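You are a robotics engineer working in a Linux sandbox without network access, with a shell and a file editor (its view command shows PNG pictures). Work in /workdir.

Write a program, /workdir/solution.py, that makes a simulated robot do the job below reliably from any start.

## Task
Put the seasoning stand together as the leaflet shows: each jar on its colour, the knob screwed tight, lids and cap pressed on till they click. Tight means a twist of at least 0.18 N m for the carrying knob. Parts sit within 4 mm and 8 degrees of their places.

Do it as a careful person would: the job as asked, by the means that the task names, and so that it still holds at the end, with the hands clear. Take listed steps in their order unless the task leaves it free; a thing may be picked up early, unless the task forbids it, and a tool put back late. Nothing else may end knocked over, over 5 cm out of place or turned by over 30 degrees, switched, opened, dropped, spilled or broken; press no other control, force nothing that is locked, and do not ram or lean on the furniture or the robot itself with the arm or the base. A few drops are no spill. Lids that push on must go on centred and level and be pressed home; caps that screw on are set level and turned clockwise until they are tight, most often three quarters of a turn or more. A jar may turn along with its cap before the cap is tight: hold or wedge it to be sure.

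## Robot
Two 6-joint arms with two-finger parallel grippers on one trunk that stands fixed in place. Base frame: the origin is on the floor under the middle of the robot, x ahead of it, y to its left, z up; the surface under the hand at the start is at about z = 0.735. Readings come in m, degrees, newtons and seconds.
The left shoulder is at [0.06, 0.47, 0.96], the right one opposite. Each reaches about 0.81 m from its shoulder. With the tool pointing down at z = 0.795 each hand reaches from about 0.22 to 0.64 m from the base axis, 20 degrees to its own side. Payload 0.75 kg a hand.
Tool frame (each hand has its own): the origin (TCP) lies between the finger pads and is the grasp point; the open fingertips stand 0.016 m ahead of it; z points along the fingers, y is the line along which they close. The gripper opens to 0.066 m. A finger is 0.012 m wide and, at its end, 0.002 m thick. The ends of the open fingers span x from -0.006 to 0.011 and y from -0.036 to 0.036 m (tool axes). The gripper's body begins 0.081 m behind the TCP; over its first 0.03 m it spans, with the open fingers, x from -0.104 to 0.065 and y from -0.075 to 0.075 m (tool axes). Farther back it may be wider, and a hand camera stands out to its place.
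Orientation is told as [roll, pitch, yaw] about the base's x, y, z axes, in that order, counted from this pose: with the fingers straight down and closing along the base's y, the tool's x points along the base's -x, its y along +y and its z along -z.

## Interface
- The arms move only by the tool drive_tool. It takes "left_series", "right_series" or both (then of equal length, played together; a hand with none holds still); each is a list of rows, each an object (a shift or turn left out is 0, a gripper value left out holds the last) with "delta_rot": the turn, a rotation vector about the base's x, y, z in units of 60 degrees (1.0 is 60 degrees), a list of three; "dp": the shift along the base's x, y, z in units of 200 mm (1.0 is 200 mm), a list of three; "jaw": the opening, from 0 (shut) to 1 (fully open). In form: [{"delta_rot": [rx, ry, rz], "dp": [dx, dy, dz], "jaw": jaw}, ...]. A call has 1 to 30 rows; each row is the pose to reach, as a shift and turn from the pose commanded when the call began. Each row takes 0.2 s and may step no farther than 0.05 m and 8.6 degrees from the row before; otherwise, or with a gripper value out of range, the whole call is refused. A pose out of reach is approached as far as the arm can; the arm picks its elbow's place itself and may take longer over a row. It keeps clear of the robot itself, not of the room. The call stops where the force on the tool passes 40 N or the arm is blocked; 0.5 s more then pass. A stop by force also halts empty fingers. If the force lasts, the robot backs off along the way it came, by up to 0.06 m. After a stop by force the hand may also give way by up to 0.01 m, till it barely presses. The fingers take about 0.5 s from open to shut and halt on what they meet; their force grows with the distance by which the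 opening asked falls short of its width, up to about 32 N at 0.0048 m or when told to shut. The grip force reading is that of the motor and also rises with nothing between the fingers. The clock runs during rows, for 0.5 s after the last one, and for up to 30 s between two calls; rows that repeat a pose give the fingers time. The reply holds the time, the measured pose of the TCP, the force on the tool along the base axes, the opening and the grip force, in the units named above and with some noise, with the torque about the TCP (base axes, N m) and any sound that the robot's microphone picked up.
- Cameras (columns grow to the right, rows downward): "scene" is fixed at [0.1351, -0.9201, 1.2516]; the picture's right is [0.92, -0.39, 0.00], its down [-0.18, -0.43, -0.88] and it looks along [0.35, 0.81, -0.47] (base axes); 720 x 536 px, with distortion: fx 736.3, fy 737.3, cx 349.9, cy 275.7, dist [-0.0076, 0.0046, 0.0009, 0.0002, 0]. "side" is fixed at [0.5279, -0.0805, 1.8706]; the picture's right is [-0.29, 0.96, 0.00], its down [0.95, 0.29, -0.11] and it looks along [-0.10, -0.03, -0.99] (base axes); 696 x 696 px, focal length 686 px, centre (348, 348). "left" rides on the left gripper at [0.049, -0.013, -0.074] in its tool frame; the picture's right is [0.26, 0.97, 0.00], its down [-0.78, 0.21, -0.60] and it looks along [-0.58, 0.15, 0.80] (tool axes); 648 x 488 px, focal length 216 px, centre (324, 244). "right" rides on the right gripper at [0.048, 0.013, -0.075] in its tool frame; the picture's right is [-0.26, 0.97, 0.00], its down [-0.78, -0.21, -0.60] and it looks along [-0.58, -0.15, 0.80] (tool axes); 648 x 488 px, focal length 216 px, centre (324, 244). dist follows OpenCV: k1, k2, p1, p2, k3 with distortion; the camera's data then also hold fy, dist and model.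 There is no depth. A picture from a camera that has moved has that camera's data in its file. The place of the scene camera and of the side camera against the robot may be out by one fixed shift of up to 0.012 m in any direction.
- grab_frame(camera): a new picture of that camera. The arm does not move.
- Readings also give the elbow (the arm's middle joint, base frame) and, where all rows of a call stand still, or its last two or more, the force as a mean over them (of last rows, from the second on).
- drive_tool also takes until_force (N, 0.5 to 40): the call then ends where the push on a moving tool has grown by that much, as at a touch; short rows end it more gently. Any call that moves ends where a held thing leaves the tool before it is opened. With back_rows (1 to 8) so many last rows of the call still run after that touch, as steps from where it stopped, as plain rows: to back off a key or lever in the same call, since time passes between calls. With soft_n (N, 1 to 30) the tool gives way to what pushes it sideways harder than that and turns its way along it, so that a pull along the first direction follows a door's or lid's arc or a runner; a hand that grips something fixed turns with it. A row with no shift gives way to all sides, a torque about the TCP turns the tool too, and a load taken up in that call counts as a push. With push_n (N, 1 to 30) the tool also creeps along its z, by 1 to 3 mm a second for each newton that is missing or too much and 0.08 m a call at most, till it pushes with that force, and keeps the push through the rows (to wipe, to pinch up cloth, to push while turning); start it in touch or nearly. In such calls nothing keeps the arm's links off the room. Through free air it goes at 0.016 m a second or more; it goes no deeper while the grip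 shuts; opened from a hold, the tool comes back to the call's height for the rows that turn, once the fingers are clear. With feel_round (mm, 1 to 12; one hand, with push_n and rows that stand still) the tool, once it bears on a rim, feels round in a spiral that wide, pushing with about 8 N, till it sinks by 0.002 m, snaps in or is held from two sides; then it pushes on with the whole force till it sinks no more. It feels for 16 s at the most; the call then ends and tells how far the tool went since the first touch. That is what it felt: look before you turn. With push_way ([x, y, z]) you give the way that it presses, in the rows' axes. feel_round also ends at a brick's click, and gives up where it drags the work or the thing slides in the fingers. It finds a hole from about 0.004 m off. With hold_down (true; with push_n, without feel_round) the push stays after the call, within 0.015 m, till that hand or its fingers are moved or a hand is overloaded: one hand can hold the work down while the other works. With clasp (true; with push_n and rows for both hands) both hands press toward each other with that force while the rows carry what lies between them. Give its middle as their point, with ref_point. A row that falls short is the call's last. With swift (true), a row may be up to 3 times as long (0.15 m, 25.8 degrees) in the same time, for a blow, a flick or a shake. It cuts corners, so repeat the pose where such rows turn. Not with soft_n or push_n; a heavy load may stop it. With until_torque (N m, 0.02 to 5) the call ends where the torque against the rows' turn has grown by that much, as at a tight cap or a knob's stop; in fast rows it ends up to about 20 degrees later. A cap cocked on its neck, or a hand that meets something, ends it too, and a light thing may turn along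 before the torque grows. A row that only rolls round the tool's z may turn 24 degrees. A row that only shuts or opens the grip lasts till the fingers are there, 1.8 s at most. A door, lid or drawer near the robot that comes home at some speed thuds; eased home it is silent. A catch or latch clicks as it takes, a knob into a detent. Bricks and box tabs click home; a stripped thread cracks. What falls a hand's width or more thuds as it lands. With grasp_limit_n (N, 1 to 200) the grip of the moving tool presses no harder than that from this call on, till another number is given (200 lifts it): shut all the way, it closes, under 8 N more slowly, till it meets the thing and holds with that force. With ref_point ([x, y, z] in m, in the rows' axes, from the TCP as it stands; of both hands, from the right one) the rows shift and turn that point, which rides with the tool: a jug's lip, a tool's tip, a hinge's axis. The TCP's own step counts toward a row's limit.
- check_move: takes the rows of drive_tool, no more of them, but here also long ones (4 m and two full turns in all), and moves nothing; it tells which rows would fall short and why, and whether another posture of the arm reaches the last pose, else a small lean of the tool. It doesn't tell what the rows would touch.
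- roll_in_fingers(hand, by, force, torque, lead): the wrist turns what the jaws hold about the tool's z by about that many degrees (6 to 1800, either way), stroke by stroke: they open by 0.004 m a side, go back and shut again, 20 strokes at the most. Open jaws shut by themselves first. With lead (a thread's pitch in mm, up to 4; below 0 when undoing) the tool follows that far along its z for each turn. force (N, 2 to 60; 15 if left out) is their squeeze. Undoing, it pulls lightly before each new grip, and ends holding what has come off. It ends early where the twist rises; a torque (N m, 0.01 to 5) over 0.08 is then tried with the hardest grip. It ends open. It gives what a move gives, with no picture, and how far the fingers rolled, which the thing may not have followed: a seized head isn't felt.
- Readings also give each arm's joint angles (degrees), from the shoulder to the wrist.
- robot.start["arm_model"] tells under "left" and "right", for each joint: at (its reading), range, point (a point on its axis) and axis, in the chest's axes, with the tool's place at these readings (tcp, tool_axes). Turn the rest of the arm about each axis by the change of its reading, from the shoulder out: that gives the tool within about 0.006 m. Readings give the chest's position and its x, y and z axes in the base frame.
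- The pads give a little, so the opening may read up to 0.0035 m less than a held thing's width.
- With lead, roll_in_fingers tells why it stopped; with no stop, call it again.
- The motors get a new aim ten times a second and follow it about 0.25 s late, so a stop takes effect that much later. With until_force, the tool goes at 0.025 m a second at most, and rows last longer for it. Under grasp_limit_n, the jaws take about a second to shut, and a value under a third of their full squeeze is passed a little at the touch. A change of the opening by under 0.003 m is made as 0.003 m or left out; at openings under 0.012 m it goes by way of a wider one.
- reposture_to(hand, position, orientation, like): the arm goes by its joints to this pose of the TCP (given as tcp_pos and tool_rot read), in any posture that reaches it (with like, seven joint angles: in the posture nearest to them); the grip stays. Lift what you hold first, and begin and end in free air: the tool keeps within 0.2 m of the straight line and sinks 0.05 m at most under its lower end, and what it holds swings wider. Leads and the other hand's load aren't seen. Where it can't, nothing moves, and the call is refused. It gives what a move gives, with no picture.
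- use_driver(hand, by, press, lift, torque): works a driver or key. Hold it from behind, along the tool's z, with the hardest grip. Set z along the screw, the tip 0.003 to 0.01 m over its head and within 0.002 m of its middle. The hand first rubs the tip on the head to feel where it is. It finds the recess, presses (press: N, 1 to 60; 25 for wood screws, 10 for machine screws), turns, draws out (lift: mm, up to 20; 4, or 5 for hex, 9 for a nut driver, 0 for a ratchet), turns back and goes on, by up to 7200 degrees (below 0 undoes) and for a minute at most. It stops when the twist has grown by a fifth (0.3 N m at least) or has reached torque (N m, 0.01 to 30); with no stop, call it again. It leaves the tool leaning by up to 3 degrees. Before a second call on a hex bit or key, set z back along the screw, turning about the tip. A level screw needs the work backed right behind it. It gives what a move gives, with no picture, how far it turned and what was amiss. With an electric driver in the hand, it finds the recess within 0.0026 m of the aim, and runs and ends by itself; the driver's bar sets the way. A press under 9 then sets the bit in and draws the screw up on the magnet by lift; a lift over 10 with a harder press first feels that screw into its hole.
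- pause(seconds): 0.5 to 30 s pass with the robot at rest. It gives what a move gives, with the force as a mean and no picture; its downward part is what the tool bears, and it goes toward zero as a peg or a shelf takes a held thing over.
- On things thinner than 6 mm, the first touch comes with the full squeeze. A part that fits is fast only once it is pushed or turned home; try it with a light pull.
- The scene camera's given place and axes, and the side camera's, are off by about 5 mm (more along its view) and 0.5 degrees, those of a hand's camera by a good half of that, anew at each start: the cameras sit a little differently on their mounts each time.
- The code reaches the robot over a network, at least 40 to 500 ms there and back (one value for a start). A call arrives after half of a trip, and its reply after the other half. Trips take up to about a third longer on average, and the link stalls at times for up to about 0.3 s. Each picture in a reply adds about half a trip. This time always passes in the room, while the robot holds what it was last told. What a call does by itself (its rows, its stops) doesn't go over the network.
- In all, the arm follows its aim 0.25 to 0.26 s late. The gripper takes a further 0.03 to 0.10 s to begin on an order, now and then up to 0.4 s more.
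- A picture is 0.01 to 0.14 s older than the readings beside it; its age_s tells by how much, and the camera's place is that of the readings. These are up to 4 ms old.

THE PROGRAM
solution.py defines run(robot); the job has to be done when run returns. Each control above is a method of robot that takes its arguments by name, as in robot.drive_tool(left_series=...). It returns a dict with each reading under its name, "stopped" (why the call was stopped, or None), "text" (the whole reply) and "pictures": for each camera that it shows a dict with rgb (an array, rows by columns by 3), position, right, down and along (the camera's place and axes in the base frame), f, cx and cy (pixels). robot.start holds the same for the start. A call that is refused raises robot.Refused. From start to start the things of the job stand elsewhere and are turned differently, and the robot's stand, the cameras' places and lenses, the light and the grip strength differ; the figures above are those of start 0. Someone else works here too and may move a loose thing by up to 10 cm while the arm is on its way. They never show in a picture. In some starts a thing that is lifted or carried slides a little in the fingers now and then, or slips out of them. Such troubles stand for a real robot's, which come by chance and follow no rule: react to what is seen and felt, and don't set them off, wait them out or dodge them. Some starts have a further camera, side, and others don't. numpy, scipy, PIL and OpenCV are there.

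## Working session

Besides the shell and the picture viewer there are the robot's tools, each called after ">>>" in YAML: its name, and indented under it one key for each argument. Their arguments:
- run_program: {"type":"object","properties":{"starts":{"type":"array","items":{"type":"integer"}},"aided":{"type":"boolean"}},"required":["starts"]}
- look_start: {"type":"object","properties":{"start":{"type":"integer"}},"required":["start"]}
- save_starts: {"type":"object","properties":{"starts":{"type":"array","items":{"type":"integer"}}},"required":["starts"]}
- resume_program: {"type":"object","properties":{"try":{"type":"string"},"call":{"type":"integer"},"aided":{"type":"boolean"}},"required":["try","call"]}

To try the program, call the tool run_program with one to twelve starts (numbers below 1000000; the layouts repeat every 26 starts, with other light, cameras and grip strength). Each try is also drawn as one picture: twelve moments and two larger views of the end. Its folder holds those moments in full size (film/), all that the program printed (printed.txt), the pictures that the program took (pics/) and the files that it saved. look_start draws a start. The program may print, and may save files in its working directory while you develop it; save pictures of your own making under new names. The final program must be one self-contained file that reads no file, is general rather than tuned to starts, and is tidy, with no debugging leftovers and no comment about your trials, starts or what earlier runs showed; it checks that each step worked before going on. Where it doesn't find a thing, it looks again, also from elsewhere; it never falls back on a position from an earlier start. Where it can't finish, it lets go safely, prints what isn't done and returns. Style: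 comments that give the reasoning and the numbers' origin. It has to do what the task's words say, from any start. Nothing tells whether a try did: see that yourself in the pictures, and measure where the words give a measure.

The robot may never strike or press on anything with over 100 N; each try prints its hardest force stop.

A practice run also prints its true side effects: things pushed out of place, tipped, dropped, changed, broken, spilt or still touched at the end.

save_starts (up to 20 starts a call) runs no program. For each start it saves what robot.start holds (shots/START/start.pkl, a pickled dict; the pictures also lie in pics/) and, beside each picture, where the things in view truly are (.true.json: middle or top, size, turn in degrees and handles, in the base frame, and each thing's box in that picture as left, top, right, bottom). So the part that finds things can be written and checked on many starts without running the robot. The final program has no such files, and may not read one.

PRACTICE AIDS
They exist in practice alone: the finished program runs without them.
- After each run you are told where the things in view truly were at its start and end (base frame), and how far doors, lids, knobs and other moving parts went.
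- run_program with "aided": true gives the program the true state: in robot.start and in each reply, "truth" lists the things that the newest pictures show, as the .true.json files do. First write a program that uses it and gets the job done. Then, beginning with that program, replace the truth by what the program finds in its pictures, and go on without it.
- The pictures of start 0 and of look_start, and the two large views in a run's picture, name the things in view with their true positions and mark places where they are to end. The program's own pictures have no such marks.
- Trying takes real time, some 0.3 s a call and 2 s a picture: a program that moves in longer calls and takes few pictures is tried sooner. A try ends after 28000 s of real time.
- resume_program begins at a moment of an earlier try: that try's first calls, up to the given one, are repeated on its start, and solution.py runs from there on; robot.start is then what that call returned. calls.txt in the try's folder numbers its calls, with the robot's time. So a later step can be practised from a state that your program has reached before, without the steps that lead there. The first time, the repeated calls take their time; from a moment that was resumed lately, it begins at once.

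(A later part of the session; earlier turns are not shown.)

```bash
cd /workdir && ls && wc -l src/*.py && cat mk.sh && cat src/a_geom.py src/b_parts.py
```

```text
E.pkl
V.pkl
V2.pkl
VS0.pkl
__pycache__
an1.py
an10.py
an11.py
an12.py
an13.py
an14.py
an2.py
an3.py
an4.py
an5.py
an6.py
an7.py
an8.py
an9.py
ba.py
ba2.py
ba3.py
ba4.py
body2.pkl
cal1.py
crop.py
dev.py
e1.py
e2.py
ed.py
ev.sh
exp.py
f1.py
f2.py
f3.py
f4.py
f5.py
fl.py
kin.py
lg.sh
lib0.py
m1.py
m2.py
mk.sh
mont.py
o1.txt
o2.txt
pic.py
pics
plot.py
q1.py
q2.py
q3.py
q4.py
q5.py
q6.py
raw.py
rp.py
runs
shots
solution.py
src
src_bak1
start0
t1.py
t2.py
t3.py
t4.py
t5.py
t6.py
t7.py
t8.py
v
x1.py
x2.py
x3.py
x4.py
x5.py
x6.py
x7.py
x8.py
xlib.py
zdev.py
zlog.py
  239 src/a_geom.py
  114 src/b_parts.py
  191 src/c_see.py
  241 src/d_arm.py
  211 src/e_world.py
  131 src/f_plan.py
  205 src/g_grip.py
  207 src/h_hand.py
   77 src/i_screw.py
  246 src/j_find.py
  149 src/k_job.py
 2011 total
#!/bin/bash
cd /workdir; cat src/[a-y]_*.py zdev.py "$@" > solution.py; python -m py_compile solution.py && wc -l solution.py
import itertools
from collections import namedtuple
from functools import cached_property

import cv2
import numpy as np
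from scipy import ndimage
from scipy.spatial import ConvexHull
from scipy.spatial.transform import Rotation

MM = 0.001
DEG = np.pi / 180
UP = np.array([0.0, 0.0, 1.0])


# ---------------------------------------------------------------- poses (4 x 4 matrices)

def frame(rot=np.eye(3), pos=(0, 0, 0)):
    """A pose, or a stack of poses."""
    pose = np.zeros(np.broadcast_shapes(np.shape(rot)[:-2], np.shape(pos)[:-1]) + (4, 4))
    pose[..., :3, :3], pose[..., :3, 3], pose[..., 3, 3] = rot, pos, 1
    return pose


def shift(x=0.0, y=0.0, z=0.0):
    return frame(pos=[x, y, z])


def inverse(pose):
    back = np.swapaxes(pose[..., :3, :3], -1, -2)
    return frame(back, -(back @ pose[..., :3, 3:])[..., 0])


def apply(pose, points):
    moved = np.asarray(points) @ np.swapaxes(pose[..., :3, :3], -1, -2)
    return moved + (pose[..., None, :3, 3] if np.ndim(points) > 1 else pose[..., :3, 3])


def unit(v):
    return v / (np.linalg.norm(v, axis=-1, keepdims=True) + 1e-12)


def turn(vector):
    return cv2.Rodrigues(np.asarray(vector, float))[0]


def turn_of(rot):
    return Rotation.from_matrix(rot).as_rotvec()


def spin(angles, i, j):
    rots = np.zeros(np.shape(angles) + (3, 3)) + np.eye(3)
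    rots[..., i, i] = rots[..., j, j] = np.cos(angles)
    rots[..., j, i] = np.sin(angles)
    rots[..., i, j] = -np.sin(angles)
    return rots


def rot_y(angles):
    return spin(angles, 2, 0)


def rot_z(angles):
    return spin(angles, 0, 1)


def wrap(a):
    return (a + np.pi) % (2 * np.pi) - np.pi


def angle_between(a, b):
    return np.arctan2(np.linalg.norm(np.cross(a, b)), np.dot(a, b))


def swing(a, b):
    """The shortest rotation that takes direction a to direction b."""
    return turn(unit(np.cross(a, b) + [1e-9, 0, 0]) * angle_between(a, b))


def nudge(step, pivot):
    """The motion that turns by step[3:] about a pivot and shifts it by step[:3]."""
    rot = turn(step[3:])
    return frame(rot, pivot + step[:3] - rot @ pivot)


def difference(goal, pose):
    """Shift of the origin and rotation vector that take pose to goal."""
    return np.r_[goal[:3, 3] - pose[:3, 3], turn_of(goal[:3, :3] @ pose[:3, :3].T)]


def spread(shifts, turns, axes=np.eye(3)):
    """A 6 x 6 covariance from standard deviations along and about the given axes."""
    root = np.kron(np.eye(2), axes) * np.r_[np.ones(3) * shifts, np.ones(3) * turns]
    return root @ root.T


def carry(old, new):
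    """The matrix that takes a small motion told about one pivot to the same motion about another."""
    matrix = np.eye(6)
    matrix[:3, 3:] = np.cross(np.eye(3), new - old).T
    return matrix


# ---------------------------------------------------------------- shapes
# Each shape can tell its edges (for the cameras), which lines of sight it blocks, and how far
# points are from it (for keeping clear). Edges are rows of point and step to the next point.

EDGE_STEP = 1.0 * MM


def circle(x, y, z, radius):
    count = max(16, int(2 * np.pi * radius / EDGE_STEP))
    a = np.arange(count) * 2 * np.pi / count
    step = 2 * np.pi * radius / count
    return np.c_[x + radius * np.cos(a), y + radius * np.sin(a), z + 0 * a,
                 -step * np.sin(a), step * np.cos(a), 0 * a]


def line(a, b):
    a, b = np.asarray(a, float), np.asarray(b, float)
    count = max(2, int(np.linalg.norm(b - a) / EDGE_STEP))
    return np.c_[a + np.outer(np.arange(count) + 0.5, b - a) / count, np.tile((b - a) / count, (count, 1))]


def z_span(points, ray, low, high):
    """The stretch of each ray (0 at the point, 1 at the eye) that lies between two heights."""
    rise = np.where(np.abs(ray[:, 2]) < 1e-9, 1e-9, ray[:, 2])
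    a, b = (low - points[:, 2]) / rise, (high - points[:, 2]) / rise
    return np.maximum(np.minimum(a, b), 0), np.minimum(np.maximum(a, b), 1)


class Lathe:
    """A turned solid, from its profile of (radius, height) in mm, and the rings that show on it."""

    def __init__(self, profile, rings, centre=(0, 0)):
        self.profile = np.array(profile, float) * MM
        self.rings = np.vstack([np.zeros((0, 6))] + [circle(0, 0, z * MM, r * MM) for r, z in rings])
        self.centre = np.r_[centre, 0] * MM
        self.bands = [(a, b) for a, b in zip(self.profile, self.profile[1:]) if b[1] > a[1]]

    def edges(self, eye):
        eye = eye - self.centre
        found, away, bearing = [self.rings], np.hypot(eye[0], eye[1]), np.arctan2(eye[1], eye[0])
        for (r0, z0), (r1, z1) in self.bands:
            cosine = (r0 + (r1 - r0) * (eye[2] - z0) / (z1 - z0)) / max(away, 1e-6)
            if abs(cosine) < 1:
                for a in bearing + np.arccos(cosine) * np.array([-1, 1]):
                    c, s = np.cos(a), np.sin(a)
                    found.append(line([r0 * c, r0 * s, z0], [r1 * c, r1 * s, z1]))
        return np.vstack(found) + np.r_[self.centre, 0, 0, 0]

    def blocks(self, points, eye, skin):
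        points, ray = points - self.centre, eye - points
        hit = np.zeros(len(points), bool)
        for (r0, z0), (r1, z1) in self.bands:
            t0, t1 = z_span(points, ray, z0 + 0.1 * MM, z1 - 0.1 * MM)
            slope = (r1 - r0) / (z1 - z0)
            radius, growth = r0 + skin + slope * (points[:, 2] - z0), slope * ray[:, 2]
            a = ray[:, 0] ** 2 + ray[:, 1] ** 2 - growth ** 2
            b = points[:, 0] * ray[:, 0] + points[:, 1] * ray[:, 1] - radius * growth
            c = points[:, 0] ** 2 + points[:, 1] ** 2 - radius ** 2
            for t in (t0, t1, np.clip(-b / np.where(a > 1e-12, a, 1e-12), t0, t1)):
                hit |= (t0 < t1) & (a * t * t + 2 * b * t + c < 0)
        return hit

    def distance(self, points):
        points = points - self.centre
        r, z = np.hypot(points[..., 0], points[..., 1]), points[..., 2]
        best = np.inf
        for (r0, z0), (r1, z1) in self.bands:
            side = r - np.interp(z, [z0, z1], [r0, r1])
            end = np.maximum(z0 - z, z - z1)
            best = np.minimum(best, np.where((side > 0) & (end > 0), np.hypot(side, end), np.maximum(side, end)))
        return best

    def skin(self):
        """Points on the surface."""
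        heights = [(r, z) for (r0, z0), (r1, z1) in self.bands
                   for r, z in np.linspace([r0, z0], [r1, z1], 2 + int((z1 - z0) / (12 * MM)))]
        a = np.arange(12) * np.pi / 6
        return np.vstack([np.c_[r * np.cos(a), r * np.sin(a), z + 0 * a] for r, z in heights]) + self.centre


class Slab:
    """A board (lowest and highest corner, mm) with round holes (x, y, radius, height of the floor)."""

    def __init__(self, low, high, holes=(), discs=(), foot=True):
        self.low, self.high = np.array(low, float) * MM, np.array(high, float) * MM
        self.holes = np.array(holes, float).reshape(-1, 4) * MM
        (x0, y0, z0), (x1, y1, z1) = self.low, self.high
        corners = [(x0, y0), (x1, y0), (x1, y1), (x0, y1), (x0, y0)]
        found = [line([*a, z], [*b, z]) for a, b in zip(corners, corners[1:]) for z in (z1, z0)[:1 + foot]]
        found += [circle(x, y, z, r) for x, y, r, floor in self.holes for z in (z1, floor)]
        found += [circle(*np.array([x, y, z, r]) * MM) for x, y, r, z in discs]
        self.lines = np.vstack(found)

    def edges(self, eye):
        return self.lines

    def blocks(self, points, eye, skin):
        ray = eye - points
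        ray = np.where(np.abs(ray) < 1e-9, 1e-9, ray)
        grow = np.array([skin, skin, -0.1 * MM])
        a, b = (self.low - grow - points) / ray, (self.high + grow - points) / ray
        t0, t1 = np.maximum(np.minimum(a, b).max(1), 0), np.minimum(np.maximum(a, b).min(1), 1)
        hit = t0 < t1
        enter, leave = points + t0[:, None] * ray, points + t1[:, None] * ray
        for x, y, r, floor in self.holes:
            hit &= ~((np.hypot(*(enter[:, :2] - [x, y]).T) < r - skin) & (enter[:, 2] > floor - 0.5 * MM)
                     & (np.hypot(*(leave[:, :2] - [x, y]).T) < r - skin))
        return hit

    def distance(self, points):
        beyond = np.maximum(self.low - points, points - self.high)
        best = np.linalg.norm(np.maximum(beyond, 0), axis=-1) + np.minimum(beyond.max(-1), 0)
        for x, y, r, floor in self.holes:
            inside = r - np.hypot(points[..., 0] - x, points[..., 1] - y)
            best = np.maximum(best, np.minimum(inside, points[..., 2] - floor) if floor > self.low[2] else inside)
        return best

    def skin(self):
        return np.vstack([self.lines[::12, :3], self.low, self.high])


class Hull:
    """A convex piece of the gripper, from its corners in mm."""

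    def __init__(self, corners):
        self.corners = np.array(corners, float) * MM
        self.faces = np.unique(ConvexHull(self.corners).equations.round(7), axis=0)

    def blocks(self, points, eye, skin):
        outside = points @ self.faces[:, :3].T + self.faces[:, 3] - skin
        rate = (eye - points) @ self.faces[:, :3].T
        t = -outside / np.where(np.abs(rate) < 1e-12, 1e-12, rate)
        return np.where(rate < 0, t, 0).max(1).clip(0) < np.where(rate >= 0, t, 1).min(1).clip(None, 1)

    def distance(self, points):
        return (points @ self.faces[:, :3].T + self.faces[:, 3]).max(-1)


# ---------------------------------------------------------------- the kit and the gripper
# Sizes are in mm, measured on the parts. A turned part has its origin in the middle of its foot.
# The bench (the mat and what is fixed round it) has its origin on the mat, where the base is laid out.

MAT_TOP, TABLE_TOP = 0.745, 0.735
CORNERS = [(-1, -1), (-1, 1), (1, -1), (1, 1)]
WELLS = {name: (35 * sx, 56 * sy) for name, (sx, sy) in zip(("sugar", "chilli", "pickle", "peanut"), CORNERS)}
SPOON_HOLES = [(35 * sx, 108 * sy) for sx, sy in CORNERS]
POT_HOLE = (-46, 0)
COLLARS = [(-37, 254.7 + 60 * k) for k in (-1, 0, 1, 2)]
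RAILS = (112.9, 284.7, 16)
BASE_TOP, FLOOR, PLATE_FOOT, PLATE_TOP, STUD_TOP = 19.5, 10, 49.5, 54.5, 67.2


class Wire:
    """Edges with nothing behind them."""

    def __init__(self, rows):
        self.rows = np.vstack(rows)

    def edges(self, eye):
        return self.rows

    def blocks(self, points, eye, skin):
        return np.zeros(len(points), bool)


def drum(radius, low, high, bore=0):
    return Lathe([(radius, low), (radius, high)], [(r, z) for r in (radius, bore) if r for z in (low, high)])


class Kind:
    """What a camera sees of a part, what it is to keep clear of, and its height."""

    def __init__(self, seen, solid=None, height=0):
        self.seen, self.solid, self.height = seen, solid or seen, height * MM
        self.skin = np.vstack([shape.skin() for shape in self.solid])
        self.boxes = [(shape.skin().min(0), shape.skin().max(0)) for shape in self.solid]
        self.middle = (self.skin.min(0) + self.skin.max(0)) / 2
        self.reach = np.linalg.norm(self.skin - self.middle, axis=1).max()


FIXED = [Slab([-86.9, -416.3, -10], [195, 418.7, 0], foot=False)] + [
    Lathe([(12, 0), (12, 15.5)], [(12, 0), (12, 15.5)], at) for at in COLLARS]
# Also to be kept clear of: the mat's rim, the leaning leaflet (in two steps), the wall at the table's left end.
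BENCH = Kind(FIXED + [Wire([line([0.195, -0.4, 0.0145], [0.195, 0.4, 0.0145])])],
             FIXED + [Slab([195, -416, -10], [207, 418, 14.5]), Slab([228, -310, -10], [420, 130, 100]),
                      Slab([265, -310, 100], [420, 130, 300]), Slab([-115, 590, -10], [400, 800, 700])])
BASE = Kind([Slab([-70, -125, 0], [70, 125, BASE_TOP],
                  [(*at, 25.7, FLOOR) for at in WELLS.values()] + [(*at, 6.7, FLOOR) for at in SPOON_HOLES]
                  + [(*POT_HOLE, 13.75, FLOOR)], [(*at, 18.9, FLOOR) for at in WELLS.values()]),
             Lathe([(3, BASE_TOP), (3, STUD_TOP)], [(3, STUD_TOP)])], height=BASE_TOP)
PLATE = Kind([Slab([-70, -125, 0], [70, 125, 5], [(*at, 26.5, 0) for at in WELLS.values()]
                   + [(*at, 7.6, 0) for at in SPOON_HOLES] + [(*POT_HOLE, 14.6, 0), (0, 0, 3.5, 0)])], height=5)
SPACER = Kind([drum(11, 0, 30, 3.5)], height=30)
KNOB = Kind([Lathe([(10.9, 0), (10.9, 18), (7.8, 30), (7.8, 64), (16.8, 69.5), (16.8, 86.2), (14.2, 90)],
                   [(10.9, 0), (10.9, 18), (16.8, 69.5), (16.8, 86.2), (14.2, 90)])], height=90)
# The glass hardly shows, so a jar is measured by its contents.
JAR = Kind([drum(22.5, 4.2, 55)], [drum(25, 0, 70)], height=70)
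NECK = Lathe([(25, 55), (25, 58), (23.7, 60), (23.7, 70)], [(23.7, 70)])
LID = Kind([Lathe([(28, 0), (28, 9.6), (7.1, 9.6), (7.1, 23), (1, 25)], [(28, 9.6), (7.1, 9.6), (7.1, 23)])], height=25)
POT = Kind([Lathe([(12.75, 0), (12.75, 60.3), (11.35, 60.3), (11.35, 68.5)],
                  [(12.75, 0), (12.75, 60.3), (11.35, 68.5)])], height=70)
CAP = Kind([Lathe([(15, 0), (15, 17), (13, 19)], [(15, 0), (15, 17), (13, 19)])], height=19)
BOWL = Wire([[[-3 * MM, 12.9 * MM * np.cos(a), (86.5 + 17.2 * np.sin(a)) * MM, 0, -MM * np.sin(a), MM * np.cos(a)]
              for a in np.linspace(-1, np.pi + 1, 80)]])
SPOON = Kind([Lathe([(6, 0), (6, 69)], [(6, 0)]), BOWL],
             [drum(6, 0, 70), Slab([-4.5, -9, 70], [4.5, 9, 104]), Slab([-4.5, -13, 77], [4.5, 13, 97])], height=104)

# A finger's cross-sections in the tool frame: z, lowest and highest x, and how far its inner and
# outer face lie outside half the opening.
FINGER = np.array([[15.4, -1.5, 8.4, 0, 1.8], [-38.6, -21, 19.3, 5.5, 26.1],
                   [-50, -26, 31, 6.6, 30], [-78, -26, 26, 0, 30]])
# Balls (x, y, z, radius) round the rail, the hand camera, the block opposite it, and the wrist.
BODY = np.array([(x, y, -95, 14) for x in (-10, 10) for y in range(-63, 64, 18)]
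                + [(x, y, -84, 15) for x in (32, 50) for y in (-14, 14)]
                + [(x, y, -120, 22) for x in (-87, -62, -35) for y in (-8, 8)]
                + [(0, 0, z, 40) for z in (-128, -160, -200)], float)
GRIP_POINT = np.array([3, 0, 9]) * MM  # in the tool frame: the middle of the flat ends of the fingers


def finger_corners(sections, width, side):
    return [(x, side * (width / 2 / MM + y), z) for z, x0, x1, y0, y1 in sections for x in (x0, x1) for y in (y0, y1)]


def finger_hulls(width):
    return [Hull(finger_corners(FINGER[k:k + n], width, side)) for k, n in ((0, 2), (1, 3)) for side in (-1, 1)]


def finger_edges(width):
    """The sharp edges of both fingers; they show the camera where it sits on the hand."""
    def at(x, z, out=0.0):
        return np.array([x, width / 2 / MM + 0.52 + 0.102 * (10 - z) + out, z]) * MM
    near, far, notch = at(8.4, 15.4), at(-1.5, 15.4), at(2.23, -2.22)
    rows = np.vstack([line(near, far), line(far, at(-26.5, -54)), line(near, at(20, -42)),
                      line(at(8.4, 15.4, 1.74), at(19.3, -38.6, 20.6)), line(notch, at(-17.1, -56.2)),
                      line(notch, at(11.7, -48.8)), line(at(-17.1, -56.2), at(15, -56.2))])
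    return Wire([rows, rows * [1, -1, 1, 1, -1, 1]])


def hand_balls(width):
    """Points on the fingers and balls round the rest of the hand (x, y, z, radius in m).

    The farther from the fingertips, the more each is grown: the hand's tilt is less sure than its place.
    """
    heights = np.array([15.4, 12, 8, 4, 0, -5, -11, -18, -25, -32, -39, -50, -62, -75])
    sections = np.array([np.interp(-heights, -FINGER[:, 0], column) for column in FINGER.T]).T
    middles = [(z, (x0 + x1) / 2, (x0 + x1) / 2, y0, y1) for z, x0, x1, y0, y1 in sections]
    points = np.unique([p for side in (-1, 1) for p in finger_corners([*sections, *middles], width, side)], axis=0)
    balls = np.vstack([np.c_[points, np.zeros(len(points))], BODY])
    balls[:, 3] += 0.022 * (15.4 - balls[:, 2])
    return balls * MM
```

```bash
cd /workdir && cat src/c_see.py src/d_arm.py
```

```text
# ---------------------------------------------------------------- fitting edges

class View:
    """A picture, with the pose of its camera (columns: right, down, along) as far as it is known."""

    def __init__(self, picture):
        rgb = np.ascontiguousarray(picture["rgb"])
        self.f, self.centre = picture["f"], np.array([picture["cx"], picture["cy"]]) - 0.5
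        if "dist" in picture:
            lens, plain = (np.array([[self.f, 0, self.centre[0]], [0, fy, self.centre[1]], [0, 0, 1]])
                           for fy in (picture["fy"], self.f))
            rgb = cv2.undistort(rgb, lens, np.array(picture["dist"], float), None, plain)
        axes = np.array([picture["right"], picture["down"], picture["along"]], float).T
        self.pose = frame(Rotation.from_matrix(axes).as_matrix(), picture["position"])
        self.rgb, self.size = rgb, np.array(rgb.shape[1::-1])
        self.smooth = cv2.GaussianBlur(rgb.astype(np.float32), (0, 0), 0.6)
        self.fingers = []

    @property
    def eye(self):
        return self.pose[:3, 3]

    def covers(self):
        """The fingers in front of a hand's camera."""
        return [(hull, self.pose @ pose) for hull, pose in self.fingers]

    def project(self, points):
        local = (points - self.eye) @ self.pose[:3, :3]
        return self.f * local[..., :2] / np.maximum(local[..., 2:], 1e-4) + self.centre

    def rays(self, pixels):
        flat = (np.asarray(pixels, float) - self.centre) / self.f
        return np.concatenate([flat, np.ones_like(flat[..., :1])], -1) @ self.pose[:3, :3].T

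    def on_plane(self, pixels, height):
        rays = self.rays(pixels)
        return self.eye + rays * (height - self.eye[2]) / np.minimum(rays[..., 2:], -1e-6)

    def inside(self, pixels, margin=3):
        return np.all((pixels > margin) & (pixels < self.size - 1 - margin), axis=-1)

    def pick(self, image, pixels):
        """The image's value at the nearest pixels."""
        x, y = np.moveaxis((pixels + 0.5).clip(0, self.size - 1).astype(int), -1, 0)
        return image[y, x]

    @cached_property
    def edge_map(self):
        """For each pixel and each of 8 directions: how near an edge runs that way, less what is usual round there."""
        gx, gy = (cv2.Sobel(self.smooth, cv2.CV_32F, *order, scale=1 / 8) for order in ((1, 0), (0, 1)))
        xx, xy, yy = (gx * gx).sum(2), (gx * gy).sum(2), (gy * gy).sum(2)
        across = np.arctan2(2 * xy, xx - yy) / 2
        strength = 1 - np.exp(-(xx + yy) / (0.07 * (cv2.blur(self.smooth.mean(2), (5, 5)) + 25)) ** 2)
        maps = [cv2.dilate(strength * np.sin(across - k * np.pi / 8) ** 8, np.ones((3, 3))) for k in range(8)]
        return np.dstack([cv2.GaussianBlur(m, (0, 0), 0.8) - 0.6 * cv2.GaussianBlur(m, (0, 0), 6) for m in maps])

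    @cached_property
    def past_fingers(self):
        """Which pixels show the room and not the camera's own fingers."""
        pixels = np.moveaxis(np.mgrid[2:self.size[1]:4, 2:self.size[0]:4][::-1], 0, -1)
        behind = hidden(self.eye + self.rays(pixels).reshape(-1, 3), self.eye, self.covers(), 1.5 * MM)
        return cv2.resize(np.uint8(~behind).reshape(pixels.shape[:2]), tuple(self.size), interpolation=cv2.INTER_NEAREST) > 0

    def shows(self, pixels):
        return self.inside(pixels) & self.pick(self.past_fingers, pixels)

    def sample(self, image, pixels):
        pixels = pixels.astype(np.float32)
        return cv2.remap(image, pixels[..., 0], pixels[..., 1], cv2.INTER_LINEAR, borderMode=cv2.BORDER_REPLICATE)


def hidden(points, eye, solids, skin):
    """Which points lie behind one of the solids, a list of (shape, pose), each grown by skin."""
    out = np.zeros(len(points), bool)
    for shape, pose in solids:
        back = inverse(pose)
        out |= shape.blocks(apply(back, points), apply(back, eye), skin)
    return out


def visible_edges(view, solids, covers, spacing=3.0, most=700):
    """Points and unit tangents on the edges of solids that the camera sees past the covers."""
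    rows = []
    for shape, pose in solids:
        local = shape.edges(apply(inverse(pose), view.eye))
        rows.append(np.c_[apply(pose, local[:, :3]), local[:, 3:] @ pose[:3, :3].T])
    rows = np.vstack(rows)
    pixels = view.project(rows[:, :3])
    keep = view.inside(pixels)
    rows, pixels = rows[keep], pixels[keep]
    run = np.cumsum(np.linalg.norm(view.project(rows[:, :3] + rows[:, 3:]) - pixels, axis=1))
    if len(rows):
        rows = rows[np.diff(np.floor(run / max(spacing, run[-1] / (2 * most))), prepend=-1) > 0]
    rows = rows[~hidden(rows[:, :3], view.eye, solids, -0.3 * MM)]
    rows = rows[~hidden(rows[:, :3], view.eye, covers, 1.0 * MM)]
    return rows[:, :3], unit(rows[:, 3:])


class Profiles:
    """How strongly the picture shows an edge at each offset across each expected edge point."""
    STEP = 0.5

    def __init__(self, view, points, tangents, pivot, reach):
        self.pixels = view.project(points)
        along = unit(view.project(points + 1e-4 * tangents) - self.pixels)
        self.normals = along[:, ::-1] * [1, -1]
        local = (points - view.eye) @ view.pose[:3, :3]
        pull = np.c_[self.normals, -(self.normals * local[:, :2]).sum(1) / local[:, 2]] * view.f / local[:, 2:]
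        pull = pull @ view.pose[:3, :3].T
        self.rates = np.c_[pull, np.cross(points - pivot, pull)]  # pixels across the edge per unit of motion
        self.offsets = np.arange(-reach - 2, reach + 2.1, self.STEP)
        grid = self.pixels[:, None] + self.offsets[:, None] * self.normals[:, None]
        colour = sum(view.sample(view.smooth, grid + k * along[:, None]) for k in (-1.2, 0, 1.2)) / 3
        slope = ndimage.gaussian_filter1d(colour, 1.4, axis=1, order=1) / self.STEP
        # Contrast is judged against the local brightness, so that edges count alike in light and shade.
        # Its peak is found without that division, which would pull it to the darker side.
        self.size = np.linalg.norm(slope, axis=2)
        level = ndimage.uniform_filter1d(colour.mean(2), 9, axis=1) + 25
        self.strength = 1 - np.exp(-(self.size / level / 0.055) ** 2)
        middle = self.size[:, 1:-1]
        self.peaks = np.pad((middle >= self.size[:, :-2]) & (middle > self.size[:, 2:]), ((0, 0), (1, 1)))
        bend = np.minimum(self.size[:, :-2] - 2 * middle + self.size[:, 2:], -1e-9)
        fine = np.pad(((self.size[:, :-2] - self.size[:, 2:]) / (2 * bend)).clip(-1, 1), ((0, 0), (1, 1)))
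        self.places = self.offsets + fine * self.STEP

    def table(self, blur):
        """Closeness to a strong edge for every offset."""
        ticks = self.peaks * self.strength
        width = int(3 * blur / self.STEP)
        fall = -0.5 * (np.arange(-width, width + 1) * self.STEP / blur) ** 2
        return np.exp(ndimage.grey_dilation(np.log(ticks + 1e-3), structure=fall[None], mode="constant", cval=-7))

    def search(self, mean, cov, scatter, rng, tries=600):
        """The motion that lays most points on edges: random tries, narrowed round the best ones."""
        weight = np.linalg.inv(cov + 1e-14 * np.eye(6))
        base = np.arange(len(self.rates))[:, None] * len(self.offsets)
        best = np.zeros((1, 6))
        for _ in range(7):
            sigma = np.sqrt(np.median(np.einsum("ij,jk,ik->i", self.rates, scatter, self.rates)))
            table = self.table(np.clip(0.35 * sigma, 0.8, 4)).ravel()
            steps = best[rng.integers(len(best), size=tries)]
            steps = np.vstack([best, steps + rng.multivariate_normal(np.zeros(6), scatter, tries, method="eigh")])
            index = ((self.rates @ steps.T - self.offsets[0]) / self.STEP + 0.5).astype(int)
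            score = table[base + index.clip(0, len(self.offsets) - 1)].sum(0)
            score -= 0.004 * len(base) * np.einsum("ij,jk,ik->i", steps - mean, weight, steps - mean)
            best = steps[np.argsort(-score)[:12]]
            scatter = 0.3 * scatter + 0.15 * np.cov(best.T)
            if sigma < 0.8:
                break
        return best[0]

    def solve(self, step, mean, cov):
        """Robust least squares on the nearest edges; gives the motion, the edges' weight and pull, and matches."""
        weight = np.linalg.inv(cov + 1e-14 * np.eye(6))
        rows = np.arange(len(self.rates))
        for width in (1.6, 1.2, 0.9, 0.7, 0.7, 0.7):
            miss = self.places - (self.rates @ step)[:, None]
            liking = self.peaks * self.strength * np.exp(-0.5 * (miss / (1.4 * width)) ** 2)
            pick = liking.argmax(1)
            match = liking[rows, pick]
            # Neighbouring points share their errors, so each counts as if it were good to 1 px only.
            normal, pull = (self.rates.T * match) @ self.rates, self.rates.T @ (match * self.places[rows, pick])
            step = np.linalg.solve(normal + weight, pull + weight @ mean)
        return step, normal, pull - normal @ mean, match


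# A fit: the motion, what the edges alone say of it (as a weight and a weighted value), the share of
# the edge points that found an edge, and their number.
Fit = namedtuple("Fit", "motion weight pull share count")


def fit(view, solids, covers, cov, pivot, rng):
    """The rigid motion (about pivot, with prior cov) that lays the solids' edges on the picture's."""
    motion, wide = np.eye(4), cov
    for lap in range(5):
        points, tangents = visible_edges(view, [(s, motion @ p) for s, p in solids], covers)
        if len(points) < 8:
            return Fit(np.eye(4), np.zeros((6, 6)), np.zeros(6), 0.0, 0)
        here = apply(motion, pivot)
        mean = np.r_[pivot - here, -turn_of(motion[:3, :3])]
        rates = Profiles(view, points, tangents, here, 0).rates
        sigma = np.sqrt(np.percentile(np.einsum("ij,jk,ik->i", rates, wide, rates), 80))
        profiles = Profiles(view, points, tangents, here, np.clip(3 * sigma, 3, 45).round())
        step = profiles.search(mean, cov, wide, rng) if sigma > 1 else np.zeros(6)
        step, weight, pull, match = profiles.solve(step, mean, cov)
        motion, wide = nudge(step, here) @ motion, wide / 16
        if sigma < 1 and np.abs(rates @ step).mean() < 1:
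            break
    return Fit(motion, weight, pull, match.mean(), len(match))


# ---------------------------------------------------------------- the arms
# Link lengths follow from robot.start["arm_model"]. Joint angles are counted alike for both arms:
# the tool's axes are Rz(q1) Ry(q2 + q3) Rz(q4) Ry(q5) Rz(q6).

SHOULDERS = {"left": np.array([0.06, 0.47, 0.96]), "right": np.array([0.06, -0.47, 0.96])}
UPPER_ARM, CRANK, FOREARM, HAND = 0.30594, np.arctan2(0.06, 0.3), 0.3, 0.1997
# Inside the joints' ranges, short of the straight elbow and the straight wrist, where small
# shifts of the tool take large turns of the joints.
LOWEST = np.array([-150, -95, 20, -82, 7, -162]) * DEG
HIGHEST = np.array([150, 69, 148, 82, 121, 162]) * DEG
# A joint that sticks breaks away only for a step of this size; sliding, it lands about this far off.
LEAST_STEP = np.array([0.18, 0.12, 0.2, 0.1, 0.1, 0.15]) * DEG
LANDING = np.array([0.09, 0.15, 0.2, 0.0, 0.0, 0.0]) * DEG
GIVE = 1 / np.array([120, 245, 280, 57, 100, 15])  # how far each joint yields, in rad per N m
FINGERS_DOWN = np.diag([-1.0, 1, -1])
FULLY_OPEN = 0.066


def links(side, q):
    """The tool's pose, and a point on each joint's axis and its direction; q may be a stack."""
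    waist = rot_z(q[..., 0])
    fore = waist @ rot_y(q[..., 1] + q[..., 2])
    rolled = fore @ rot_z(q[..., 3])
    tool = rolled @ rot_y(q[..., 4]) @ rot_z(q[..., 5])
    elbow = SHOULDERS[side] + UPPER_ARM * (waist @ rot_y(q[..., 1] + CRANK))[..., 2]
    wrist, shoulder = elbow + FOREARM * fore[..., 2], SHOULDERS[side] + 0 * elbow
    return (frame(tool, wrist + HAND * tool[..., 2]), np.stack([shoulder, shoulder, elbow, wrist, wrist, wrist], -2),
            np.stack([waist[..., 2], waist[..., 1], waist[..., 1], fore[..., 2], rolled[..., 1], tool[..., 2]], -2))


def forward(side, q):
    return links(side, q)[0]


def jacobian(side, q):
    tool, points, axes = links(side, q)
    return np.c_[np.cross(axes, tool[:3, 3] - points), axes].T


def backward(side, poses):
    """The joint angles (elbow up) for a pose or a stack of them; the elbow is straight where it is too far."""
    way = poses[..., :3, 3] - HAND * poses[..., :3, 2] - SHOULDERS[side]
    cosine = (((way ** 2).sum(-1) - UPPER_ARM ** 2 - FOREARM ** 2) / (2 * UPPER_ARM * FOREARM)).clip(-1, 1)
    bend, waist = np.arccos(cosine), np.arctan2(way[..., 1], way[..., 0])
    lean = (np.arctan2(np.hypot(way[..., 0], way[..., 1]), way[..., 2])
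            - np.arctan2(FOREARM * np.sin(bend), UPPER_ARM + FOREARM * cosine))
    m = np.swapaxes(rot_z(waist) @ rot_y(lean + bend), -1, -2) @ poses[..., :3, :3]
    return np.stack([waist, lean - CRANK, bend + CRANK, np.arctan2(m[..., 1, 2], m[..., 0, 2]),
                     np.arccos(m[..., 2, 2].clip(-1, 1)), np.arctan2(m[..., 2, 1], -m[..., 2, 0])], -1)


def leeway(q):
    """How far the joint nearest to its limit is from it."""
    return np.minimum(q - LOWEST, HIGHEST - q).min(-1)


def off_trunk(side, q):
    """How far the hand stays from the trunk's top front edge, which the robot won't let it touch."""
    balls = np.vstack([BODY, [(0, y, z, 22) for y in (-40, 40) for z in (-15, -55)]]) * MM
    beyond = apply(forward(side, q), balls[:, :3])[..., ::2] - [0.175, 0.825]
    return (np.linalg.norm(beyond.clip(0), axis=-1) + beyond.max(-1).clip(None, 0) - balls[:, 3]).min(-1)


def pointing(position, bearing, tilt, roll=0.0):
    """A tool pose with the fingers tilted from straight down toward a bearing."""
    return frame(rot_z(bearing) @ rot_y(np.pi - tilt) @ rot_z(roll), position)


class Drive:
    """The pose that an arm is commanded to, and how far its joints stay behind that (a Kalman filter).

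    Rows count from the commanded pose, which the readings don't tell. So that is estimated too, along
    with the load, each joint's sag per metre of lever, a remainder, and its friction as a multiple of the usual.
    """
    POSE, LOAD, REST = slice(0, 6), 6, np.arange(13, 19)

    def __init__(self, side, q):
        self.side = side
        self.state = np.r_[np.zeros(7), np.array([0, 2.5, 1.5, 0.3, 0.8, 0]) * DEG, np.zeros(6), np.ones(6)]
        self.cov = np.diag(np.r_[np.zeros(7), [0.7 * DEG] * 6, [0.15 * DEG] * 6, [0.2] * 6] ** 2)
        self.restart(q)

    def slack(self, q):
        """How far friction makes a sliding joint trail its aim as a rule; at the shoulder it grows with the reach."""
        reach = np.linalg.norm((forward(self.side, q)[:3, 3] - SHOULDERS[self.side])[:2])
        return np.array([0.26, 0.1 + 1.4 * reach, 0.38, 0.05, 0.07, 0.19]) * DEG

    def rates(self, q, ways):
        lever = jacobian(self.side, q)[2]
        return np.c_[np.zeros((6, 6)), GIVE * lever, np.diag(lever), np.eye(6), np.diag(ways * self.slack(q))]

    def lead(self, q, ways=0):
        """How far ahead to aim joints that slide these ways (+1, -1, or 0 to stay)."""
        return self.rates(q, ways) @ self.state

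    def by_pose(self, q):
        """How the joints turn for a shift along the base's axes and a turn about the tool's."""
        axes = np.eye(6)
        axes[3:, 3:] = forward(self.side, q)[:3, :3]
        return np.linalg.solve(jacobian(self.side, q), axes)

    def restart(self, q):
        """After a stop the robot holds on where it is, with an aim anywhere within the joints' play."""
        self.pose = forward(self.side, q + self.lead(q))
        root = np.linalg.inv(self.by_pose(q)) * np.array([0.5, 0.8, 0.6, 1.2, 0.8, 1.2]) * DEG
        self.cov[self.POSE], self.cov[:, self.POSE] = 0, 0
        self.cov[self.POSE, self.POSE] = root @ root.T

    def weigh(self, newtons):
        self.cov[self.LOAD], self.cov[:, self.LOAD] = 0, 0
        self.state[self.LOAD], self.cov[self.LOAD, self.LOAD] = newtons, newtons ** 2

    def learn(self, q, moved, ways):
        """Take in where the joints landed in free air. One that stuck has more friction than it was given."""
        slid = np.abs(moved) > 0.07 * DEG
        ways = np.where(slid & ((ways == 0) | (np.abs(moved).max() < 2 * DEG)), np.sign(moved), ways)
        self.cov[self.REST, self.REST] += (0.005 * np.linalg.norm(moved) + 0.02 * DEG) ** 2
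        rates = self.rates(q, ways)
        surprise = backward(self.side, self.pose) - q + 0.15 * DEG * ways * ~slid * (LANDING > 0) - rates @ self.state
        rates[:, self.POSE] = -self.by_pose(q)
        link = self.cov @ rates.T
        scatter = rates @ link + np.diag((0.2 * DEG + (ways == 0) * self.slack(q)) ** 2)
        if surprise @ np.linalg.solve(scatter, surprise) > 50:  # something is in the way
            self.cov[self.POSE, self.POSE] += spread(1 * MM, 0.3 * DEG)
            return
        gain = link @ np.linalg.inv(scatter)
        step = gain @ surprise
        self.cov = self.cov - gain @ link.T
        self.cov = (self.cov + self.cov.T) / 2
        self.pose = frame(self.pose[:3, :3] @ turn(step[3:6]), self.pose[:3, 3] + step[:3])
        self.state[6:] += step[6:]


class Arm:
    """One arm: its readings, its aim, and how its true pose differs from the readings."""
    # The errors: joint offsets, joint gains, sag of three joints, a part that changes with the
    # posture, the shoulder's shift and turn, and the tool's shift.
    DOUBT = np.r_[[3.5 * DEG] * 6, [0.012] * 6, [0.7 * DEG] * 3, [0.25 * DEG] * 6, [4 * MM] * 3, [0.4 * DEG] * 3,
                  [2 * MM] * 3]
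    LOCAL = slice(15, 21)

    def __init__(self, robot, side):
        self.robot, self.side = robot, side
        self.errors, self.clicks = np.zeros(len(self.DOUBT)), 0
        self.read(robot.start)
        self.drive, self.opening, self.held, self.looked_from = Drive(side, self.q), FULLY_OPEN, None, self.q

    def read(self, reply):
        side = self.side
        rot = Rotation.from_euler("xyz", reply[side + "_tool_rot"], degrees=True).as_matrix() @ FINGERS_DOWN
        q = np.array(reply[side + "_joint angles"])[[0, 1, 3, 4, 5, 6]] * DEG
        self.q = q * [-1, 1, 1, -1, 1, -1] if side == "left" else q
        self.refine(frame(rot, reply[side + "_tcp_pos"]), 0.06 * DEG)
        self.width, self.force = reply[side + "_gripper_width"], np.array(reply[side + "_wrist_force"])
        self.reply = reply
        self.clicks += any(sound in str(reply.get("heard")) for sound in ("snap", "click"))

    def refine(self, pose, turn_doubt):
        """Joint readings are good to 0.05 degrees only; the tool's pose, good to 0.15 mm, sharpens them."""
        rates = jacobian(self.side, self.q) * 0.05 * DEG
        gain = rates.T @ np.linalg.inv(rates @ rates.T + spread(0.15 * MM, turn_doubt))
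        self.q = self.q + 0.05 * DEG * gain @ difference(pose, forward(self.side, self.q))

    @staticmethod
    def joint_terms(q):
        """How each of the first 21 errors turns each joint."""
        terms, joints = np.zeros(q.shape + (21,)), np.arange(6)
        terms[..., joints, joints] = terms[..., joints, joints + 15] = 1
        terms[..., joints, joints + 6] = q - [0, 0.4, 1, 0, 1.2, 0]
        terms[..., [1, 2, 4], [12, 13, 14]] = np.sin(np.cumsum(q[..., [1, 2, 4]], -1) + [CRANK, 0, 0])
        return terms

    def true_pose(self, q=None):
        q = self.q if q is None else q
        return (nudge(self.errors[21:27], SHOULDERS[self.side])
                @ forward(self.side, q + self.joint_terms(q) @ self.errors[:21]) @ shift(*self.errors[27:]))

    def true_rates(self, pivot):
        """How each error shifts and turns the tool, told about a pivot."""
        terms, pose = self.joint_terms(self.q), self.true_pose()
        by_joints = jacobian(self.side, self.q + terms @ self.errors[:21]) @ terms
        return np.c_[carry(pose[:3, 3], pivot) @ by_joints, carry(SHOULDERS[self.side], pivot),
                     np.vstack([pose[:3, :3], np.zeros((3, 3))])]

    def joints_for(self, poses):
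        """The readings at which the tool truly has a pose, or each of a stack of poses."""
        q = backward(self.side, inverse(nudge(self.errors[21:27], SHOULDERS[self.side])) @ poses
                     @ shift(*-self.errors[27:]))
        read = q
        for _ in range(3):
            read = q - self.joint_terms(read) @ self.errors[:21]
        return read

    def send(self, aims, **options):
        """Send the motors through a list of poses. Gives why the robot stopped, or None."""
        poses = [self.drive.pose]
        for aim in aims:  # a row may be 50 mm and 8.6 degrees long
            start, step = poses[-1], difference(aim, poses[-1])
            count = int(max(np.linalg.norm(step[:3]) / (48 * MM), np.linalg.norm(step[3:]) / (8.3 * DEG))) + 1
            poses += [nudge(step * k / count, start[:3, 3]) @ start for k in range(1, count + 1)]
        for first in range(0, len(poses) - 1, 30):
            part = poses[first + 1:first + 31]
            steps = [difference(pose, poses[first]) for pose in part]
            rows = [{"dp": (step[:3] / 0.2).tolist(), "delta_rot": (step[3:] / (60 * DEG)).tolist(),
                     "jaw": float(self.opening / FULLY_OPEN)} for step in steps]
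            self.read(self.robot.drive_tool(**{self.side + "_series": rows}, **options))
            self.drive.pose = part[-1]
            if self.reply["stopped"] or "out of reach" in self.reply["text"]:
                self.drive.restart(self.q)
                return self.reply["stopped"] or "out of reach"
        return None

    def follow(self, path, touching=False, **options):
        """Take the joints through a list of postures, each aimed ahead by its sag and, if it is to move, its friction."""
        was, turned_at, ways, aims = self.q, self.q, np.zeros(6), []
        for q in path:
            gone = q - turned_at
            fresh = (np.abs(gone) > 0.6 * LEAST_STEP) | (gone * ways > 0)
            ways, turned_at = np.where(fresh, np.sign(gone), ways), np.where(fresh, q, turned_at)
            aims.append(turned_at + self.drive.lead(q, ways))
        stopped = self.send(forward(self.side, np.array(aims)), **options)
        if not stopped and not touching:
            self.drive.learn(self.q, self.q - was, ways)
        return stopped

    def push(self, q, point, force, rows=3):
        """Aim the joints past a posture by as much as they yield under a force at a point of the tool frame.

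        Simply aiming the tool deeper would push sideways too, for the arm is much softer in some directions.
        """
        tool = forward(self.side, q)
        torques = (carry(tool[:3, 3], apply(tool, point)) @ jacobian(self.side, q))[:3].T @ force
        ways = np.tanh(GIVE * torques / (0.2 * DEG))
        aims = np.linspace(backward(self.side, self.drive.pose), q + self.drive.lead(q, ways) + GIVE * torques, rows + 1)
        return self.send(forward(self.side, aims[1:]))

    def grip(self, opening, **options):
        self.opening = float(np.clip(opening, 0, FULLY_OPEN))
        return self.send([self.drive.pose] * 2, **options)
```

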